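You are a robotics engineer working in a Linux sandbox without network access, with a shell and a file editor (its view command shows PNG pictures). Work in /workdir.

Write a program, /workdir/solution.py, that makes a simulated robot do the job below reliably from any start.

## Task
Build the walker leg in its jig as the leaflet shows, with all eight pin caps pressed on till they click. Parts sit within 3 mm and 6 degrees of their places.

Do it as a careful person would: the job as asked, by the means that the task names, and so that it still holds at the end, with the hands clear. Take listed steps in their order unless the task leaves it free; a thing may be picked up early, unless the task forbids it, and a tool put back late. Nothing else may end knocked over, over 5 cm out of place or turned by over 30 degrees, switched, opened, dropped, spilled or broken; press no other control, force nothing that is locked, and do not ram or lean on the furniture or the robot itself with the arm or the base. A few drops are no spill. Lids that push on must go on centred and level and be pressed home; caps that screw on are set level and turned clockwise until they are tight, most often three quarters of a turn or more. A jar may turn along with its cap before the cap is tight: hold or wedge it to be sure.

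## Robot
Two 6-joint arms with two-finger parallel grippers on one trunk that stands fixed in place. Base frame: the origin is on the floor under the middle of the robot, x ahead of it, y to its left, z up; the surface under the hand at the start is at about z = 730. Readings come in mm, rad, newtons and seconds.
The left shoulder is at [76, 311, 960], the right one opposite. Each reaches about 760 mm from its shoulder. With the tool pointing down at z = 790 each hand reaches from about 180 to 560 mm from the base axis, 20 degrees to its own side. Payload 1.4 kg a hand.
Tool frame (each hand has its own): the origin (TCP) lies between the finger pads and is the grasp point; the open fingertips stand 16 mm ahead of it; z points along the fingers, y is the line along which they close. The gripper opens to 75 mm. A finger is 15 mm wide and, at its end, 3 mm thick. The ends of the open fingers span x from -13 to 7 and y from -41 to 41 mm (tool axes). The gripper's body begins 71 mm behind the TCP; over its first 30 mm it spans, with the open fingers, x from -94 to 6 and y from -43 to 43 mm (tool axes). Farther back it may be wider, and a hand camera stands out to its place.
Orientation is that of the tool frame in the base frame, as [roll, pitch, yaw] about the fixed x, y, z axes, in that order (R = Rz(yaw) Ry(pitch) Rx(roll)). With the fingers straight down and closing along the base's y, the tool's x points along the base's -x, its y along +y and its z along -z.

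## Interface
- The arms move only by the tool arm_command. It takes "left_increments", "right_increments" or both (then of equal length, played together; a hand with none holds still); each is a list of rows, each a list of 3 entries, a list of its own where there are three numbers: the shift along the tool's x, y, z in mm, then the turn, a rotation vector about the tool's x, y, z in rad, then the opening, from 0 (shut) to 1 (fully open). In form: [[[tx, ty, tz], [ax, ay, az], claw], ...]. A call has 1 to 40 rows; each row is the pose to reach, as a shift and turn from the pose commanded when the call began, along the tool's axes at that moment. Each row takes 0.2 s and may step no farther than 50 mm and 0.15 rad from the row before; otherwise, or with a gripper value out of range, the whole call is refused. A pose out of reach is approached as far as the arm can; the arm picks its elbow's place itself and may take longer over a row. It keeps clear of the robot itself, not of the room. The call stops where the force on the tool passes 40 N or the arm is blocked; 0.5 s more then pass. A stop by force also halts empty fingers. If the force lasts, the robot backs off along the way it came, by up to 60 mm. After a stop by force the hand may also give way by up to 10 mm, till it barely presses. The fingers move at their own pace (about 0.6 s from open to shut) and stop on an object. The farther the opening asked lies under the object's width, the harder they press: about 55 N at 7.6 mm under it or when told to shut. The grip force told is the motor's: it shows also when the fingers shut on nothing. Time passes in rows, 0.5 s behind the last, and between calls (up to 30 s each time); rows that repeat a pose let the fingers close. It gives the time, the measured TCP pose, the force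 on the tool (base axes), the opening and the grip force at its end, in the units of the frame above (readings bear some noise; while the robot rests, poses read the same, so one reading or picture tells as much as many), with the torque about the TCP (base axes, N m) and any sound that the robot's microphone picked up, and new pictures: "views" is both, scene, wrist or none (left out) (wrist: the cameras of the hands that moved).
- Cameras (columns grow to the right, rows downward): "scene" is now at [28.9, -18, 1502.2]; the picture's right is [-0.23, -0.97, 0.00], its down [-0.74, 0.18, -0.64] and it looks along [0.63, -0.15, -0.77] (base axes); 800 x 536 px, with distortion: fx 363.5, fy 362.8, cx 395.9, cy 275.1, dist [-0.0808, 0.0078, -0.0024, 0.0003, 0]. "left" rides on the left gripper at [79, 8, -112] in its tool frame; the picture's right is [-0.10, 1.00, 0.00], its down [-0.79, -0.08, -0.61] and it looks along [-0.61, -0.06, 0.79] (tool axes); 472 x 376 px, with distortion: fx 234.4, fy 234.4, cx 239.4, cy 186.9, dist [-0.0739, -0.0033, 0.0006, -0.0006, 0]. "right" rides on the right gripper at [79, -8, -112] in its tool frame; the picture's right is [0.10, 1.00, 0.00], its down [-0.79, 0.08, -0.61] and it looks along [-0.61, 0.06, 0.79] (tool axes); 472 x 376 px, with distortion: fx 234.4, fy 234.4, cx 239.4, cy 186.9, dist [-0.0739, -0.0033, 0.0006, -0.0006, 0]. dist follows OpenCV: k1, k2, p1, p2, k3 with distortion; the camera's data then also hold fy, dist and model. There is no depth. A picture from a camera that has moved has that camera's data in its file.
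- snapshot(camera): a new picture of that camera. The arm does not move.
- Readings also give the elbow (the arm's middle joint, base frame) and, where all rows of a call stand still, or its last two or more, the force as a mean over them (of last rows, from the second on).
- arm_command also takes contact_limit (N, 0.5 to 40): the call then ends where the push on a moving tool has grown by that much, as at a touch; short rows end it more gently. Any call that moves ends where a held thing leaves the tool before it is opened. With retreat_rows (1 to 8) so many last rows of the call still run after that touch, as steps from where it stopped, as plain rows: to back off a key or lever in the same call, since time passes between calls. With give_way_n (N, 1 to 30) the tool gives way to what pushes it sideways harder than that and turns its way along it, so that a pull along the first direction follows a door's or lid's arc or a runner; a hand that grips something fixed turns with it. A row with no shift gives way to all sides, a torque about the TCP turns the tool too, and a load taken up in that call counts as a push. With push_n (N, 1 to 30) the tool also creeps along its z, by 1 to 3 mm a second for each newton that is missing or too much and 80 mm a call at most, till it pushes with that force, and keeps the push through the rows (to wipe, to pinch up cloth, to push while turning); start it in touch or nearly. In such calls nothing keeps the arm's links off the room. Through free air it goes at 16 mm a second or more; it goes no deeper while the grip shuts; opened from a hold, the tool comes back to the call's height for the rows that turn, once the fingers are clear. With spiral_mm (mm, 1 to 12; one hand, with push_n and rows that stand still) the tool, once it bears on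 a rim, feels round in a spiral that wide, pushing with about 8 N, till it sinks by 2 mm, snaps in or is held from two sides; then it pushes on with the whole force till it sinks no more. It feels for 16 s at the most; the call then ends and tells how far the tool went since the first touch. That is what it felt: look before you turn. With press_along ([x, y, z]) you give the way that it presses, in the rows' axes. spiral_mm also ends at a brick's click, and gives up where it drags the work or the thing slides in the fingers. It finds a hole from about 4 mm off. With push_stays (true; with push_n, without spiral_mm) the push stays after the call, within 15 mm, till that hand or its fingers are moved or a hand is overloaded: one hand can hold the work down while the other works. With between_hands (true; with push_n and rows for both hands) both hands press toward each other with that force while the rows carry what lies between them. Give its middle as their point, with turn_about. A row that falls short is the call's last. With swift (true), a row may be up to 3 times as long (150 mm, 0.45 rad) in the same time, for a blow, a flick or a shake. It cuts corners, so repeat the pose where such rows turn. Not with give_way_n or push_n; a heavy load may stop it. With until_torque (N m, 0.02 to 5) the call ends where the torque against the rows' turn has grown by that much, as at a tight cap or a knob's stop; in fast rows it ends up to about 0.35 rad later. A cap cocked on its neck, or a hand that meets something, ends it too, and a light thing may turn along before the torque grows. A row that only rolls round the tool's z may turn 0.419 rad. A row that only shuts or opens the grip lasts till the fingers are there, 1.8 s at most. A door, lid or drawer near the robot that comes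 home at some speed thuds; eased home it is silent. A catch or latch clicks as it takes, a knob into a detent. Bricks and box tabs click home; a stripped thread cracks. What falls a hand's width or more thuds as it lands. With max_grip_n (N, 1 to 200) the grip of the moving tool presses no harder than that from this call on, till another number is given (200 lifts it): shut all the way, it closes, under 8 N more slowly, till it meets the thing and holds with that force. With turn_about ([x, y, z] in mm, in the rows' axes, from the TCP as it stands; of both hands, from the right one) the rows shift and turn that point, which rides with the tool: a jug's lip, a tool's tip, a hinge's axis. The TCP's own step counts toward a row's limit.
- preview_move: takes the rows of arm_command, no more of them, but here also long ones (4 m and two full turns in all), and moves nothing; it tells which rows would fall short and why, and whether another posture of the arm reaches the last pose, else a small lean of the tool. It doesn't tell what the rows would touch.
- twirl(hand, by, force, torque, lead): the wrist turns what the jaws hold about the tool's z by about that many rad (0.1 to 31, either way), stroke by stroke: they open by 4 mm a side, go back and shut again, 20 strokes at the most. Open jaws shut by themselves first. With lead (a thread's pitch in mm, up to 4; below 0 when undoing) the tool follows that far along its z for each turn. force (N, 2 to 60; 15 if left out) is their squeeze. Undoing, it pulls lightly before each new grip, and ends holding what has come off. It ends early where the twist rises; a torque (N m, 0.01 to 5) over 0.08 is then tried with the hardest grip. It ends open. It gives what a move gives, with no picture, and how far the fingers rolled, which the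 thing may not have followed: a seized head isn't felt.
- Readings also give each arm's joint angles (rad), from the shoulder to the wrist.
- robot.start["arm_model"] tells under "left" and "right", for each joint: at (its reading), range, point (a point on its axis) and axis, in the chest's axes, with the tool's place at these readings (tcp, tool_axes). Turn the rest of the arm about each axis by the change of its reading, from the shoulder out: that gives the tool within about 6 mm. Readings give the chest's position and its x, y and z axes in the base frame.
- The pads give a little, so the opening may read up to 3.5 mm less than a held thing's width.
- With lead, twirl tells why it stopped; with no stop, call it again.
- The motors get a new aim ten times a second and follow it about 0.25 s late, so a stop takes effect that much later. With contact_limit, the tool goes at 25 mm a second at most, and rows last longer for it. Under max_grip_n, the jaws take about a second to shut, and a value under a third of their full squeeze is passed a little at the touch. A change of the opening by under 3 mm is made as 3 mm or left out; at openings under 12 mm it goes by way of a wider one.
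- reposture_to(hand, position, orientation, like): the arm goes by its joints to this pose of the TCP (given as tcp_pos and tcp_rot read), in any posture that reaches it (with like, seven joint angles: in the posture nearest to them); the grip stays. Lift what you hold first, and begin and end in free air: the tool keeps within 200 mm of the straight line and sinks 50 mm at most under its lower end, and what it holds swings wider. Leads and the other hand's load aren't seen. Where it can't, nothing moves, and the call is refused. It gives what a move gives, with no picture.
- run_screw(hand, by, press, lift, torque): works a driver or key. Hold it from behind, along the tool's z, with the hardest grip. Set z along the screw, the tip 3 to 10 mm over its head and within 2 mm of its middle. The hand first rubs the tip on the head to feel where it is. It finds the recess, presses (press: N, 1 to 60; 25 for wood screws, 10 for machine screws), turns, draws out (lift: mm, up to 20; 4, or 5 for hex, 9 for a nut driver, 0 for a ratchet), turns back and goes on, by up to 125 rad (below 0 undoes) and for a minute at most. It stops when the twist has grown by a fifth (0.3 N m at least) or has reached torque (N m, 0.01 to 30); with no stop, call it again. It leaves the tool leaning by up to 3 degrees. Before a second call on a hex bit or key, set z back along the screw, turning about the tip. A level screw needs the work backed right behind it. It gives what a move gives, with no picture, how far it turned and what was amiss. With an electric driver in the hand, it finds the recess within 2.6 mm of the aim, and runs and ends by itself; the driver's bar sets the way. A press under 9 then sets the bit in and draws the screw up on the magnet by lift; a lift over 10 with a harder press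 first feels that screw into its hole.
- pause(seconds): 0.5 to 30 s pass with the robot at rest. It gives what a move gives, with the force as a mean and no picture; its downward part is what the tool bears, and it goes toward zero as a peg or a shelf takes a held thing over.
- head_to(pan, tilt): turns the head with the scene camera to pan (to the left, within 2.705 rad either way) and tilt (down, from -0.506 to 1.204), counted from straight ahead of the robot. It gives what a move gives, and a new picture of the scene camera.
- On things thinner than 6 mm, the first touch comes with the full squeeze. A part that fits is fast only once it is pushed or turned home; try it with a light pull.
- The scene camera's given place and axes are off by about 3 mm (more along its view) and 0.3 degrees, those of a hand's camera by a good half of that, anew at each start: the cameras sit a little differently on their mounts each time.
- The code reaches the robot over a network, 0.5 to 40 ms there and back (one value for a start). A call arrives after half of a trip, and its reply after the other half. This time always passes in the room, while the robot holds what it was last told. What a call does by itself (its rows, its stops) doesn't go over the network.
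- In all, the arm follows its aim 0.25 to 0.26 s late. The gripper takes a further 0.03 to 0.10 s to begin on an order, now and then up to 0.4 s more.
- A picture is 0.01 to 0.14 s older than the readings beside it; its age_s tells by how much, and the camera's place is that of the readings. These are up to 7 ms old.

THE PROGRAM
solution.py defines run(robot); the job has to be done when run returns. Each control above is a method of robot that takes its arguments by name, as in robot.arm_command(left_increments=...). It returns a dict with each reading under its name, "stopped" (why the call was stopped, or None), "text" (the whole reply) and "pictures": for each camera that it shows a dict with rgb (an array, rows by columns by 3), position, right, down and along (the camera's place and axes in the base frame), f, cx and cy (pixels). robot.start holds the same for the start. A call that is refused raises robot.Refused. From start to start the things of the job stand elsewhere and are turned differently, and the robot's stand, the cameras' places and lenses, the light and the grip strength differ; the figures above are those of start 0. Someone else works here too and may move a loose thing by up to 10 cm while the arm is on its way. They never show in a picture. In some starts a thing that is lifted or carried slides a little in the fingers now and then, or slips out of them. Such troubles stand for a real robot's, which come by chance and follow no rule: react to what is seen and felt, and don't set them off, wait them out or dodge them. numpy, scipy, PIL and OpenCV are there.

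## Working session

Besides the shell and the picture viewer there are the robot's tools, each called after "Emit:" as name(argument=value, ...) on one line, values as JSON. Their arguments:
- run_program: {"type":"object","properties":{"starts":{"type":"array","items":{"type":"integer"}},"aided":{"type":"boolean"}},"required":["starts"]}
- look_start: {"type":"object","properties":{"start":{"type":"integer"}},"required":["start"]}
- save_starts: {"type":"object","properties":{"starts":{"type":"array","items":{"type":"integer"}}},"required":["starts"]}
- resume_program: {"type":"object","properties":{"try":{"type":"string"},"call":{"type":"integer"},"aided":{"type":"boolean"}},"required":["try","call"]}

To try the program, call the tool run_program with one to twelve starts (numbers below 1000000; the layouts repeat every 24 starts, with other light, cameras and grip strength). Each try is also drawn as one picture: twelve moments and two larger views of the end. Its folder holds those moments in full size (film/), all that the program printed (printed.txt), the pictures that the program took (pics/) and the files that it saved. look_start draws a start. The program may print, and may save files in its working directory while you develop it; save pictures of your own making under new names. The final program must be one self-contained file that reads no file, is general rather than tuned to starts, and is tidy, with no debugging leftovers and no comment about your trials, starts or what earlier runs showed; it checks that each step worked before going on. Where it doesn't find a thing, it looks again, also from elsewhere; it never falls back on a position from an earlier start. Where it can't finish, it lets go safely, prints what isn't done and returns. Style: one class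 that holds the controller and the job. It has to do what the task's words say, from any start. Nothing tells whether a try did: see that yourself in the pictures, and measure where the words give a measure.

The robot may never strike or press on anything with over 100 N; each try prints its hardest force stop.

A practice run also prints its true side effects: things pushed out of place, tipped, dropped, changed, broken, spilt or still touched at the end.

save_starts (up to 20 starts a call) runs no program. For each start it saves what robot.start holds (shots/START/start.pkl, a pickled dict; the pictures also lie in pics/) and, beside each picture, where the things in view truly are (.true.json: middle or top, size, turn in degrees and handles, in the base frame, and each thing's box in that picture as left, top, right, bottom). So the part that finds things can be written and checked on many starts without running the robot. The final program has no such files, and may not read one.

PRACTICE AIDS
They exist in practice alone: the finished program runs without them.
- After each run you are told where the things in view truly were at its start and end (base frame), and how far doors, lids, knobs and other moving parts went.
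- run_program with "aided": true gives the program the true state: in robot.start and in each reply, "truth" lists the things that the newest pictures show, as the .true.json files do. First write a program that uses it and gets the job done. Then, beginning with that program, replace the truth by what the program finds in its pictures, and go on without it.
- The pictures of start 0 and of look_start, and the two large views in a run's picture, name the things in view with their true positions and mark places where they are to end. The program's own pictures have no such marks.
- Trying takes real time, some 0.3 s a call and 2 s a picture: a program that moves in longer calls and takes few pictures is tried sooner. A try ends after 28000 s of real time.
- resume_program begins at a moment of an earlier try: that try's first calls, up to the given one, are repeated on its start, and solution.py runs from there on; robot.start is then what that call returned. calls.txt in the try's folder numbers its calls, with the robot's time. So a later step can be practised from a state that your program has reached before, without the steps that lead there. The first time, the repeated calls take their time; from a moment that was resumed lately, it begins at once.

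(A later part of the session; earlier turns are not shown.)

Emit:
run_program(starts=[75,5046,5065,5061,110,117,98,116,115,104,109,99])

```text
start 75: the program ran to its end; ended at 788 s after 467 calls; force stops 0; side effects: none; picture: runs/043_start75/film.png
truly, at the start (base frame, mm): leg jig middle [342.0, 0.0, 751.0], turned -84.0 degrees; hip block middle [532.0, 105.0, 758.0], turned -58.0 degrees; knee block middle [596.0, 293.0, 757.0], turned -35.0 degrees; foot block middle [266.0, 220.0, 758.0], turned -32.0 degrees; foot sole middle [556.0, -17.0, 750.0], turned -68.0 degrees; thigh link middle [281.0, 320.0, 746.0], turned 13.0 degrees; thigh link middle [473.0, 203.0, 746.0], turned -83.0 degrees; shin link middle [472.0, 335.0, 746.0], turned -178.0 degrees; shin link middle [541.0, -97.0, 746.0], turned 25.0 degrees; pin cap middle [262.0, -309.0, 736.0], turned -1.0 degrees; pin cap middle [455.0, -40.0, 748.0], turned 51.0 degrees; pin cap middle [322.0, -339.0, 748.0], turned -117.0 degrees; pin cap middle [362.0, -308.0, 748.0], turned 146.0 degrees; pin cap middle [533.0, -222.0, 748.0], turned -32.0 degrees; pin cap middle [293.0, -191.0, 748.0], turned 73.0 degrees; pin cap middle [516.0, -282.0, 748.0], turned 40.0 degrees
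truly, at the end (base frame, mm): leg jig middle [342.0, 0.0, 751.0], turned -84.0 degrees; hip block middle [320.0, 100.0, 771.0], turned -84.0 degrees; knee block middle [357.0, 5.0, 771.0], turned -83.0 degrees; foot block middle [356.0, -106.0, 771.0], turned -84.0 degrees; foot sole middle [358.0, -126.0, 763.0], turned -84.0 degrees; thigh link middle [322.0, 51.0, 775.0], turned -63.0 degrees; thigh link middle [355.0, 55.0, 775.0], turned 117.0 degrees; shin link middle [334.0, -56.0, 775.0], turned 80.0 degrees; shin link middle [367.0, -52.0, 775.0], turned 80.0 degrees; pin cap middle [376.0, -8.0, 785.0], turned 156.0 degrees; pin cap middle [305.0, 85.0, 785.0], turned 76.0 degrees; pin cap middle [326.0, -100.0, 785.0], turned -63.0 degrees; pin cap middle [359.0, -97.0, 785.0], turned 65.0 degrees; pin cap middle [342.0, -12.0, 785.0], turned 96.0 degrees; pin cap middle [339.0, 88.0, 785.0], turned 97.0 degrees; pin cap middle [372.0, 22.0, 785.0], turned -86.0 degrees
Setback: the shin did not go in.
Setback: the cap did not go in.
Setback: the cap did not go in.
The leg is built and all eight caps clicked.

start 5046: the program ran to its end; ended at 841 s after 497 calls; force stops 0; side effects: none; picture: runs/043_start5046/film.png
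truly, at the start (base frame, mm): leg jig middle [442.0, -42.0, 751.0], turned -90.0 degrees; hip block middle [515.0, 326.0, 754.0], turned 179.0 degrees; knee block middle [549.0, 219.0, 758.0], turned -7.0 degrees; foot block middle [652.0, 0.0, 754.0], turned -7.0 degrees; foot sole middle [634.0, 108.0, 750.0], turned 6.0 degrees; thigh link middle [291.0, 252.0, 734.0], turned 87.0 degrees; thigh link middle [530.0, 147.0, 746.0], turned 23.0 degrees; shin link middle [333.0, 110.0, 746.0], turned -75.0 degrees; shin link middle [503.0, -325.0, 746.0], turned 163.0 degrees; pin cap middle [553.0, -151.0, 748.0], turned -146.0 degrees; pin cap middle [343.0, -118.0, 748.0], turned -98.0 degrees; pin cap middle [617.0, -332.0, 748.0], turned 136.0 degrees; pin cap middle [524.0, -375.0, 748.0], turned -97.0 degrees; pin cap middle [352.0, -188.0, 748.0], turned 64.0 degrees; pin cap middle [549.0, -92.0, 748.0], turned -143.0 degrees; pin cap middle [346.0, 5.0, 748.0], turned 48.0 degrees
truly, at the end (base frame, mm): leg jig middle [442.0, -42.0, 751.0], turned -90.0 degrees; hip block middle [431.0, 61.0, 771.0], turned -90.0 degrees; knee block middle [457.0, -38.0, 771.0], turned 89.0 degrees; foot block middle [443.0, -148.0, 771.0], turned -90.0 degrees; foot sole middle [444.0, -168.0, 763.0], turned -90.0 degrees; thigh link middle [427.0, 13.0, 775.0], turned 111.0 degrees; thigh link middle [461.0, 12.0, 775.0], turned -70.0 degrees; shin link middle [461.0, -96.0, 775.0], turned -107.0 degrees; shin link middle [427.0, -96.0, 775.0], turned -107.0 degrees; pin cap middle [448.0, -139.0, 785.0], turned -174.0 degrees; pin cap middle [414.0, -139.0, 785.0], turned 7.0 degrees; pin cap middle [414.0, 47.0, 785.0], turned 104.0 degrees; pin cap middle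 [474.0, -23.0, 785.0], turned -65.0 degrees; pin cap middle [440.0, -23.0, 785.0], turned -48.0 degrees; pin cap middle [440.0, -53.0, 785.0], turned -13.0 degrees; pin cap middle [474.0, -53.0, 785.0], turned 78.0 degrees
Setback: the cap did not go in.
Setback: the cap did not go in.
The leg is built and all eight caps clicked.

start 5065: the program ran to its end; ended at 791 s after 479 calls; force stops 0; side effects: none; picture: runs/043_start5065/film.png
truly, at the start (base frame, mm): leg jig middle [442.0, 8.0, 751.0], turned -90.0 degrees; hip block middle [541.0, 207.0, 758.0], turned -107.0 degrees; knee block middle [621.0, 272.0, 758.0], turned -177.0 degrees; foot block middle [550.0, 351.0, 758.0], turned 76.0 degrees; foot sole middle [612.0, -8.0, 750.0], turned -63.0 degrees; thigh link middle [344.0, 110.0, 746.0], turned -71.0 degrees; thigh link middle [449.0, 351.0, 746.0], turned 37.0 degrees; shin link middle [433.0, 253.0, 746.0], turned -85.0 degrees; shin link middle [485.0, -337.0, 746.0], turned 13.0 degrees; pin cap middle [576.0, 48.0, 748.0], turned -121.0 degrees; pin cap middle [311.0, -230.0, 736.0], turned -179.0 degrees; pin cap middle [547.0, -68.0, 748.0], turned -34.0 degrees; pin cap middle [376.0, -300.0, 748.0], turned -139.0 degrees; pin cap middle [636.0, -196.0, 748.0], turned -136.0 degrees; pin cap middle [356.0, -339.0, 748.0], turned -46.0 degrees; pin cap middle [590.0, -162.0, 748.0], turned -115.0 degrees
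truly, at the end (base frame, mm): leg jig middle [442.0, 8.0, 751.0], turned -90.0 degrees; hip block middle [431.0, 110.0, 771.0], turned -90.0 degrees; knee block middle [457.0, 12.0, 771.0], turned 90.0 degrees; foot block middle [444.0, -99.0, 771.0], turned -90.0 degrees; foot sole middle [444.0, -119.0, 763.0], turned -90.0 degrees; thigh link middle [427.0, 62.0, 775.0], turned -69.0 degrees; thigh link middle [461.0, 62.0, 775.0], turned -70.0 degrees; shin link middle [427.0, -46.0, 775.0], turned -107.0 degrees; shin link middle [461.0, -46.0, 775.0], turned 73.0 degrees; pin cap middle [448.0, 97.0, 785.0], turned 149.0 degrees; pin cap middle [474.0, -3.0, 785.0], turned 106.0 degrees; pin cap middle [440.0, 27.0, 785.0], turned -16.0 degrees; pin cap middle [448.0, -90.0, 785.0], turned 145.0 degrees; pin cap middle [414.0, 97.0, 785.0], turned -153.0 degrees; pin cap middle [414.0, -90.0, 785.0], turned -146.0 degrees; pin cap middle [440.0, -3.0, 785.0], turned 37.0 degrees
Setback: the knee is not where it was.
Setback: the sole did not go in.
Setback: the sole did not go in.
Setback: the shin did not go in.
The leg is built and all eight caps clicked.

start 5061: the program ran to its end; ended at 847 s after 490 calls; force stops 0; side effects: none; picture: runs/043_start5061/film.png
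truly, at the start (base frame, mm): leg jig middle [442.0, 8.0, 751.0], turned -90.0 degrees; hip block middle [605.0, 212.0, 758.0], turned 31.0 degrees; knee block middle [631.0, 344.0, 758.0], turned -68.0 degrees; foot block middle [584.0, 119.0, 758.0], turned -86.0 degrees; foot sole middle [581.0, -132.0, 750.0], turned -152.0 degrees; thigh link middle [417.0, 341.0, 746.0], turned 109.0 degrees; thigh link middle [478.0, 226.0, 746.0], turned -74.0 degrees; shin link middle [308.0, 262.0, 737.0], turned -91.0 degrees; shin link middle [648.0, -76.0, 742.0], turned -101.0 degrees; pin cap middle [542.0, -310.0, 748.0], turned 56.0 degrees; pin cap middle [608.0, -207.0, 748.0], turned -116.0 degrees; pin cap middle [530.0, -75.0, 748.0], turned 48.0 degrees; pin cap middle [444.0, -360.0, 736.0], turned -95.0 degrees; pin cap middle [559.0, -274.0, 748.0], turned 41.0 degrees; pin cap middle [525.0, -17.0, 748.0], turned 141.0 degrees; pin cap middle [578.0, -317.0, 748.0], turned 66.0 degrees
truly, at the end (base frame, mm): leg jig middle [442.0, 8.0, 751.0], turned -90.0 degrees; hip block middle [431.0, 110.0, 771.0], turned -90.0 degrees; knee block middle [457.0, 12.0, 771.0], turned -90.0 degrees; foot block middle [443.0, -98.0, 771.0], turned -90.0 degrees; foot sole middle [444.0, -118.0, 763.0], turned -90.0 degrees; thigh link middle [461.0, 62.0, 775.0], turned 110.0 degrees; thigh link middle [427.0, 62.0, 775.0], turned -70.0 degrees; shin link middle [461.0, -46.0, 775.0], turned 73.0 degrees; shin link middle [427.0, -46.0, 775.0], turned -107.0 degrees; pin cap middle [474.0, -3.0, 785.0], turned 136.0 degrees; pin cap middle [448.0, 97.0, 785.0], turned -80.0 degrees; pin cap middle [440.0, 27.0, 785.0], turned -84.0 degrees; pin cap middle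 [448.0, -89.0, 785.0], turned 175.0 degrees; pin cap middle [414.0, 97.0, 785.0], turned -67.0 degrees; pin cap middle [440.0, -3.0, 785.0], turned 153.0 degrees; pin cap middle [474.0, 27.0, 785.0], turned -38.0 degrees
The leg is built and all eight caps clicked.

start 110: the program ran to its end; ended at 863 s after 505 calls; force stops 0; side effects: none; picture: runs/043_start110/film.png
truly, at the start (base frame, mm): leg jig middle [349.0, -21.0, 751.0], turned 89.0 degrees; hip block middle [395.0, 277.0, 758.0], turned 123.0 degrees; knee block middle [474.0, -45.0, 758.0], turned -155.0 degrees; foot block middle [479.0, 60.0, 758.0], turned -9.0 degrees; foot sole middle [549.0, -337.0, 750.0], turned -13.0 degrees; thigh link middle [445.0, 205.0, 746.0], turned 0.0 degrees; thigh link middle [548.0, 325.0, 741.0], turned 154.0 degrees; shin link middle [273.0, 220.0, 746.0], turned -112.0 degrees; shin link middle [604.0, -46.0, 734.0], turned 96.0 degrees; pin cap middle [492.0, -333.0, 748.0], turned -3.0 degrees; pin cap middle [441.0, -237.0, 748.0], turned 46.0 degrees; pin cap middle [600.0, -176.0, 736.0], turned -168.0 degrees; pin cap middle [532.0, -255.0, 748.0], turned -178.0 degrees; pin cap middle [603.0, -241.0, 736.0], turned -172.0 degrees; pin cap middle [417.0, -205.0, 748.0], turned 110.0 degrees; pin cap middle [425.0, -282.0, 748.0], turned 35.0 degrees
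truly, at the end (base frame, mm): leg jig middle [349.0, -21.0, 751.0], turned 89.0 degrees; hip block middle [358.0, -124.0, 771.0], turned 89.0 degrees; knee block middle [334.0, -25.0, 771.0], turned 89.0 degrees; foot block middle [350.0, 86.0, 771.0], turned 88.0 degrees; foot sole middle [349.0, 106.0, 763.0], turned 88.0 degrees; thigh link middle [329.0, -75.0, 775.0], turned -71.0 degrees; thigh link middle [363.0, -75.0, 775.0], turned 109.0 degrees; shin link middle [365.0, 33.0, 775.0], turned 72.0 degrees; shin link middle [331.0, 34.0, 775.0], turned -108.0 degrees; pin cap middle [317.0, -9.0, 785.0], turned 84.0 degrees; pin cap middle [350.0, -40.0, 785.0], turned 122.0 degrees; pin cap middle [379.0, 76.0, 785.0], turned -94.0 degrees; pin cap middle [345.0, 77.0, 785.0], turned 93.0 degrees; pin cap middle [375.0, -111.0, 785.0], turned -83.0 degrees; pin cap middle [316.0, -39.0, 785.0], turned -172.0 degrees; pin cap middle [351.0, -10.0, 785.0], turned 111.0 degrees
Setback: the thigh is not where it was.
Setback: the cap did not go in.
Setback: the cap did not go in.
The leg is built and all eight caps clicked.

start 117: the program ran to its end; ended at 911 s after 529 calls; force stops 0; side effects: none; picture: runs/043_start117/film.png
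truly, at the start (base frame, mm): leg jig middle [442.0, 8.0, 751.0], turned -90.0 degrees; hip block middle [605.0, 212.0, 758.0], turned 31.0 degrees; knee block middle [631.0, 344.0, 758.0], turned -68.0 degrees; foot block middle [584.0, 119.0, 758.0], turned -86.0 degrees; foot sole middle [581.0, -132.0, 750.0], turned -152.0 degrees; thigh link middle [417.0, 341.0, 746.0], turned 109.0 degrees; thigh link middle [478.0, 226.0, 746.0], turned -74.0 degrees; shin link middle [308.0, 262.0, 737.0], turned -91.0 degrees; shin link middle [648.0, -76.0, 742.0], turned -101.0 degrees; pin cap middle [542.0, -310.0, 748.0], turned 56.0 degrees; pin cap middle [608.0, -207.0, 748.0], turned -116.0 degrees; pin cap middle [530.0, -75.0, 748.0], turned 48.0 degrees; pin cap middle [444.0, -360.0, 736.0], turned -95.0 degrees; pin cap middle [559.0, -274.0, 748.0], turned 41.0 degrees; pin cap middle [525.0, -17.0, 748.0], turned 141.0 degrees; pin cap middle [578.0, -317.0, 748.0], turned 66.0 degrees
truly, at the end (base frame, mm): leg jig middle [442.0, 8.0, 751.0], turned -90.0 degrees; hip block middle [431.0, 111.0, 771.0], turned -90.0 degrees; knee block middle [457.0, 12.0, 771.0], turned -91.0 degrees; foot block middle [443.0, -98.0, 771.0], turned -90.0 degrees; foot sole middle [444.0, -118.0, 763.0], turned -91.0 degrees; thigh link middle [461.0, 62.0, 775.0], turned -70.0 degrees; thigh link middle [427.0, 62.0, 775.0], turned -70.0 degrees; shin link middle [427.0, -46.0, 775.0], turned -107.0 degrees; shin link middle [460.0, -46.0, 775.0], turned -107.0 degrees; pin cap middle [474.0, -3.0, 785.0], turned 134.0 degrees; pin cap middle [474.0, 27.0, 785.0], turned -89.0 degrees; pin cap middle [440.0, 27.0, 785.0], turned 64.0 degrees; pin cap middle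 [414.0, -89.0, 785.0], turned 130.0 degrees; pin cap middle [414.0, 97.0, 785.0], turned 102.0 degrees; pin cap middle [448.0, 97.0, 785.0], turned 19.0 degrees; pin cap middle [448.0, -89.0, 785.0], turned -113.0 degrees
Setback: the sole did not go in.
The leg is built and all eight caps clicked.

start 98: the program ran to its end; ended at 933 s after 550 calls; force stops 0; side effects: none; picture: runs/043_start98/film.png
truly, at the start (base frame, mm): leg jig middle [492.0, -42.0, 751.0], turned -90.0 degrees; knee block middle [668.0, 288.0, 758.0], turned 135.0 degrees; foot block middle [359.0, 55.0, 754.0], turned 180.0 degrees; foot sole middle [633.0, -182.0, 750.0], turned 162.0 degrees; thigh link middle [541.0, 191.0, 746.0], turned 68.0 degrees; thigh link middle [423.0, 304.0, 746.0], turned 177.0 degrees; shin link middle [431.0, 263.0, 746.0], turned 10.0 degrees; shin link middle [693.0, -304.0, 745.0], turned -143.0 degrees; pin cap middle [424.0, -319.0, 748.0], turned -166.0 degrees; pin cap middle [376.0, -73.0, 748.0], turned -139.0 degrees; pin cap middle [374.0, -166.0, 748.0], turned 53.0 degrees; pin cap middle [377.0, -408.0, 736.0], turned 112.0 degrees; pin cap middle [575.0, -363.0, 748.0], turned 142.0 degrees; pin cap middle [466.0, -274.0, 748.0], turned 58.0 degrees; pin cap middle [674.0, -68.0, 748.0], turned -113.0 degrees; green project board middle [530.0, -40.0, 736.0], turned -90.0 degrees
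truly, at the end (base frame, mm): leg jig middle [492.0, -42.0, 751.0], turned -90.0 degrees; hip block middle [482.0, 61.0, 771.0], turned -90.0 degrees; knee block middle [508.0, -38.0, 771.0], turned 90.0 degrees; foot block middle [494.0, -148.0, 771.0], turned -90.0 degrees; foot sole middle [494.0, -168.0, 763.0], turned -90.0 degrees; thigh link middle [478.0, 12.0, 775.0], turned -70.0 degrees; thigh link middle [512.0, 12.0, 775.0], turned 110.0 degrees; shin link middle [478.0, -95.0, 775.0], turned 73.0 degrees; shin link middle [512.0, -95.0, 775.0], turned -107.0 degrees; pin cap middle [464.0, -139.0, 785.0], turned -150.0 degrees; pin cap middle [491.0, -23.0, 785.0], turned 102.0 degrees; pin cap middle [465.0, 47.0, 785.0], turned 86.0 degrees; pin cap middle [490.0, -53.0, 785.0], turned 71.0 degrees; pin cap middle [498.0, -139.0, 785.0], turned -59.0 degrees; pin cap middle [525.0, -23.0, 785.0], turned -144.0 degrees; pin cap middle [524.0, -53.0, 785.0], turned 55.0 degrees
truly, parts that move: brown mailer right front ear turns from 90 (shut) to 0 (open) degrees: -0 at the start, -0 to -0 on the way, -0 at the end
Setback: the foot did not go in.
Setback: the thigh did not go in.
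Setback: the thigh did not go in.
Setback: the shin did not go in.
Setback: the shin did not go in.
Setback: the cap did not go in.
The leg is built and all eight caps clicked.

start 116: the program ran to its end; ended at 889 s after 533 calls; force stops 0; side effects: none; picture: runs/043_start116/film.png
truly, at the start (base frame, mm): leg jig middle [492.0, -42.0, 751.0], turned -90.0 degrees; hip block middle [512.0, 178.0, 758.0], turned -17.0 degrees; knee block middle [617.0, 127.0, 758.0], turned -10.0 degrees; foot block middle [713.0, 274.0, 752.0], turned -12.0 degrees; foot sole middle [598.0, -84.0, 750.0], turned 22.0 degrees; thigh link middle [397.0, 225.0, 746.0], turned -28.0 degrees; thigh link middle [529.0, 253.0, 746.0], turned -172.0 degrees; shin link middle [353.0, 110.0, 737.0], turned 84.0 degrees; shin link middle [386.0, -41.0, 746.0], turned 85.0 degrees; pin cap middle [462.0, -386.0, 748.0], turned -179.0 degrees; pin cap middle [472.0, -281.0, 748.0], turned -35.0 degrees; pin cap middle [370.0, -406.0, 736.0], turned -29.0 degrees; pin cap middle [626.0, -177.0, 748.0], turned 122.0 degrees; pin cap middle [608.0, -225.0, 748.0], turned 12.0 degrees; pin cap middle [371.0, -192.0, 748.0], turned 125.0 degrees; pin cap middle [472.0, -214.0, 748.0], turned 136.0 degrees
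truly, at the end (base frame, mm): leg jig middle [492.0, -42.0, 751.0], turned -90.0 degrees; hip block middle [481.0, 61.0, 771.0], turned -90.0 degrees; knee block middle [507.0, -38.0, 771.0], turned -90.0 degrees; foot block middle [493.0, -148.0, 771.0], turned -90.0 degrees; foot sole middle [494.0, -168.0, 763.0], turned -90.0 degrees; thigh link middle [511.0, 12.0, 775.0], turned -70.0 degrees; thigh link middle [477.0, 12.0, 775.0], turned 110.0 degrees; shin link middle [477.0, -96.0, 775.0], turned 73.0 degrees; shin link middle [511.0, -96.0, 775.0], turned 73.0 degrees; pin cap middle [498.0, -139.0, 785.0], turned 33.0 degrees; pin cap middle [464.0, -139.0, 785.0], turned -34.0 degrees; pin cap middle [499.0, 47.0, 785.0], turned 11.0 degrees; pin cap middle [490.0, -53.0, 785.0], turned -163.0 degrees; pin cap middle [524.0, -53.0, 785.0], turned 76.0 degrees; pin cap middle [465.0, 47.0, 785.0], turned 12.0 degrees; pin cap middle [490.0, -23.0, 785.0], turned -55.0 degrees
Setback: the sole did not go in.
Setback: the cap did not go in.
The leg is built and all eight caps clicked.

start 115: the program ran to its end; ended at 909 s after 516 calls; force stops 0; side effects: none; picture: runs/043_start115/film.png
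truly, at the start (base frame, mm): leg jig middle [442.0, -42.0, 751.0], turned -90.0 degrees; hip block middle [616.0, 305.0, 758.0], turned -19.0 degrees; knee block middle [554.0, -38.0, 758.0], turned -117.0 degrees; foot block middle [653.0, 14.0, 753.0], turned -176.0 degrees; foot sole middle [548.0, 74.0, 750.0], turned 25.0 degrees; thigh link middle [333.0, 225.0, 746.0], turned -176.0 degrees; thigh link middle [464.0, 166.0, 746.0], turned 15.0 degrees; shin link middle [413.0, 304.0, 746.0], turned -75.0 degrees; shin link middle [315.0, -177.0, 744.0], turned 107.0 degrees; pin cap middle [340.0, -51.0, 748.0], turned -16.0 degrees; pin cap middle [316.0, -399.0, 736.0], turned -28.0 degrees; pin cap middle [596.0, -350.0, 748.0], turned 84.0 degrees; pin cap middle [519.0, -243.0, 748.0], turned 91.0 degrees; pin cap middle [331.0, -17.0, 748.0], turned -39.0 degrees; pin cap middle [378.0, -346.0, 748.0], turned 106.0 degrees; green project board middle [480.0, -40.0, 736.0], turned -90.0 degrees
truly, at the end (base frame, mm): leg jig middle [442.0, -42.0, 751.0], turned -90.0 degrees; hip block middle [432.0, 60.0, 771.0], turned -90.0 degrees; knee block middle [457.0, -38.0, 771.0], turned -90.0 degrees; foot block middle [444.0, -148.0, 771.0], turned -90.0 degrees; foot sole middle [444.0, -169.0, 763.0], turned -90.0 degrees; thigh link middle [461.0, 12.0, 775.0], turned 110.0 degrees; thigh link middle [427.0, 11.0, 775.0], turned -70.0 degrees; shin link middle [428.0, -96.0, 775.0], turned -107.0 degrees; shin link middle [461.0, -96.0, 775.0], turned -107.0 degrees; pin cap middle [440.0, -53.0, 785.0], turned 48.0 degrees; pin cap middle [440.0, -23.0, 785.0], turned -146.0 degrees; pin cap middle [415.0, 47.0, 785.0], turned 62.0 degrees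; pin cap middle [449.0, 47.0, 785.0], turned 46.0 degrees; pin cap middle [414.0, -139.0, 785.0], turned 174.0 degrees; pin cap middle [448.0, -139.0, 785.0], turned 85.0 degrees; pin cap middle [474.0, -23.0, 785.0], turned -23.0 degrees
truly, parts that move: brown mailer right front ear turns from 90 (shut) to 0 (open) degrees: -0 at the start, -0 to -0 on the way, -0 at the end
Setback: the sole did not go in.
Setback: the sole did not go in.
Setback: the cap did not go in.
Setback: the cap did not go in.
Setback: the cap did not go in.
The leg is built and all eight caps clicked.

start 104: the program ran to its end; ended at 771 s after 472 calls; force stops 0; side effects: none; picture: runs/043_start104/film.png
truly, at the start (base frame, mm): leg jig middle [342.0, 58.0, 751.0], turned -90.0 degrees; hip block middle [517.0, 187.0, 758.0], turned -154.0 degrees; knee block middle [473.0, 429.0, 754.0], turned -156.0 degrees; foot block middle [333.0, 400.0, 758.0], turned -84.0 degrees; foot sole middle [228.0, 92.0, 750.0], turned 77.0 degrees; thigh link middle [416.0, 320.0, 746.0], turned 84.0 degrees; thigh link middle [538.0, 72.0, 746.0], turned -85.0 degrees; shin link middle [285.0, 271.0, 746.0], turned -150.0 degrees; shin link middle [561.0, -136.0, 734.0], turned -89.0 degrees; pin cap middle [248.0, 162.0, 748.0], turned 171.0 degrees; pin cap middle [422.0, -286.0, 748.0], turned 99.0 degrees; pin cap middle [502.0, -71.0, 748.0], turned -76.0 degrees; pin cap middle [259.0, -284.0, 748.0], turned 157.0 degrees; pin cap middle [230.0, -143.0, 748.0], turned 36.0 degrees; pin cap middle [224.0, -88.0, 748.0], turned 167.0 degrees; pin cap middle [248.0, 43.0, 748.0], turned -12.0 degrees
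truly, at the end (base frame, mm): leg jig middle [342.0, 58.0, 751.0], turned -90.0 degrees; hip block middle [331.0, 161.0, 771.0], turned -90.0 degrees; knee block middle [357.0, 62.0, 771.0], turned -90.0 degrees; foot block middle [344.0, -48.0, 771.0], turned -90.0 degrees; foot sole middle [344.0, -68.0, 763.0], turned -90.0 degrees; thigh link middle [327.0, 112.0, 775.0], turned -69.0 degrees; thigh link middle [361.0, 112.0, 775.0], turned -69.0 degrees; shin link middle [361.0, 4.0, 775.0], turned 73.0 degrees; shin link middle [327.0, 4.0, 775.0], turned 73.0 degrees; pin cap middle [314.0, 147.0, 785.0], turned 115.0 degrees; pin cap middle [374.0, 77.0, 785.0], turned 41.0 degrees; pin cap middle [340.0, 77.0, 785.0], turned 107.0 degrees; pin cap middle [374.0, 47.0, 785.0], turned 64.0 degrees; pin cap middle [340.0, 47.0, 785.0], turned 82.0 degrees; pin cap middle [348.0, -39.0, 785.0], turned -146.0 degrees; pin cap middle [348.0, 147.0, 785.0], turned -78.0 degrees
Setback: the sole did not go in.
Setback: the sole did not go in.
The leg is built and all eight caps clicked.

start 109: the program ran to its end; ended at 855 s after 502 calls; force stops 0; side effects: none; picture: runs/043_start109/film.png
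truly, at the start (base frame, mm): leg jig middle [442.0, 8.0, 751.0], turned -90.0 degrees; hip block middle [615.0, 382.0, 752.0], turned 94.0 degrees; knee block middle [630.0, 115.0, 758.0], turned -135.0 degrees; foot block middle [326.0, 96.0, 758.0], turned 15.0 degrees; foot sole middle [613.0, -47.0, 750.0], turned 78.0 degrees; thigh link middle [365.0, 299.0, 746.0], turned 53.0 degrees; thigh link middle [509.0, 208.0, 746.0], turned 148.0 degrees; shin link middle [489.0, 359.0, 746.0], turned -21.0 degrees; shin link middle [558.0, -191.0, 746.0], turned 4.0 degrees; pin cap middle [321.0, -323.0, 748.0], turned 173.0 degrees; pin cap middle [451.0, -300.0, 748.0], turned 26.0 degrees; pin cap middle [639.0, -232.0, 748.0], turned 136.0 degrees; pin cap middle [534.0, -306.0, 748.0], turned 142.0 degrees; pin cap middle [601.0, -154.0, 748.0], turned 34.0 degrees; pin cap middle [489.0, -318.0, 748.0], turned -62.0 degrees; pin cap middle [366.0, -246.0, 748.0], turned 166.0 degrees
truly, at the end (base frame, mm): leg jig middle [442.0, 8.0, 751.0], turned -90.0 degrees; hip block middle [432.0, 110.0, 771.0], turned -90.0 degrees; knee block middle [457.0, 12.0, 771.0], turned -90.0 degrees; foot block middle [443.0, -98.0, 771.0], turned -90.0 degrees; foot sole middle [444.0, -118.0, 763.0], turned -90.0 degrees; thigh link middle [461.0, 62.0, 775.0], turned -70.0 degrees; thigh link middle [427.0, 62.0, 775.0], turned 110.0 degrees; shin link middle [461.0, -46.0, 775.0], turned 73.0 degrees; shin link middle [427.0, -46.0, 775.0], turned 73.0 degrees; pin cap middle [448.0, -89.0, 785.0], turned 95.0 degrees; pin cap middle [474.0, -3.0, 785.0], turned 177.0 degrees; pin cap middle [415.0, 97.0, 785.0], turned 134.0 degrees; pin cap middle [474.0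, 27.0, 785.0], turned -162.0 degrees; pin cap middle [440.0, 27.0, 785.0], turned 47.0 degrees; pin cap middle [449.0, 97.0, 785.0], turned -12.0 degrees; pin cap middle [440.0, -3.0, 785.0], turned 105.0 degrees
Setback: the hip is not where it was.
Setback: the hip is not where it was.
Setback: the cap did not go in.
The leg is built and all eight caps clicked.

start 99: the program ran to its end; ended at 724 s after 439 calls; force stops 0; side effects: none; picture: runs/043_start99/film.png
truly, at the start (base frame, mm): leg jig middle [342.0, 0.0, 751.0], turned -84.0 degrees; hip block middle [532.0, 105.0, 758.0], turned -58.0 degrees; knee block middle [596.0, 293.0, 757.0], turned -35.0 degrees; foot block middle [266.0, 220.0, 758.0], turned -32.0 degrees; foot sole middle [556.0, -17.0, 750.0], turned -68.0 degrees; thigh link middle [281.0, 320.0, 746.0], turned 13.0 degrees; thigh link middle [473.0, 203.0, 746.0], turned -83.0 degrees; shin link middle [472.0, 335.0, 746.0], turned -178.0 degrees; shin link middle [541.0, -97.0, 746.0], turned 25.0 degrees; pin cap middle [262.0, -309.0, 736.0], turned -1.0 degrees; pin cap middle [455.0, -40.0, 748.0], turned 51.0 degrees; pin cap middle [322.0, -339.0, 748.0], turned -117.0 degrees; pin cap middle [362.0, -308.0, 748.0], turned 146.0 degrees; pin cap middle [533.0, -222.0, 748.0], turned -32.0 degrees; pin cap middle [293.0, -191.0, 748.0], turned 73.0 degrees; pin cap middle [516.0, -282.0, 748.0], turned 40.0 degrees
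truly, at the end (base frame, mm): leg jig middle [342.0, 0.0, 751.0], turned -84.0 degrees; hip block middle [320.0, 100.0, 771.0], turned -84.0 degrees; knee block middle [357.0, 5.0, 771.0], turned -83.0 degrees; foot block middle [356.0, -106.0, 771.0], turned -84.0 degrees; foot sole middle [358.0, -125.0, 763.0], turned -84.0 degrees; thigh link middle [355.0, 55.0, 775.0], turned -63.0 degrees; thigh link middle [322.0, 51.0, 775.0], turned -63.0 degrees; shin link middle [367.0, -52.0, 775.0], turned 79.0 degrees; shin link middle [334.0, -56.0, 775.0], turned 79.0 degrees; pin cap middle [372.0, 22.0, 785.0], turned -54.0 degrees; pin cap middle [304.0, 85.0, 785.0], turned -105.0 degrees; pin cap middle [338.0, 88.0, 785.0], turned -170.0 degrees; pin cap middle [338.0, 18.0, 785.0], turned 92.0 degrees; pin cap middle [376.0, -7.0, 785.0], turned -101.0 degrees; pin cap middle [359.0, -96.0, 785.0], turned -9.0 degrees; pin cap middle [342.0, -11.0, 785.0], turned -26.0 degrees
The leg is built and all eight caps clicked.
```

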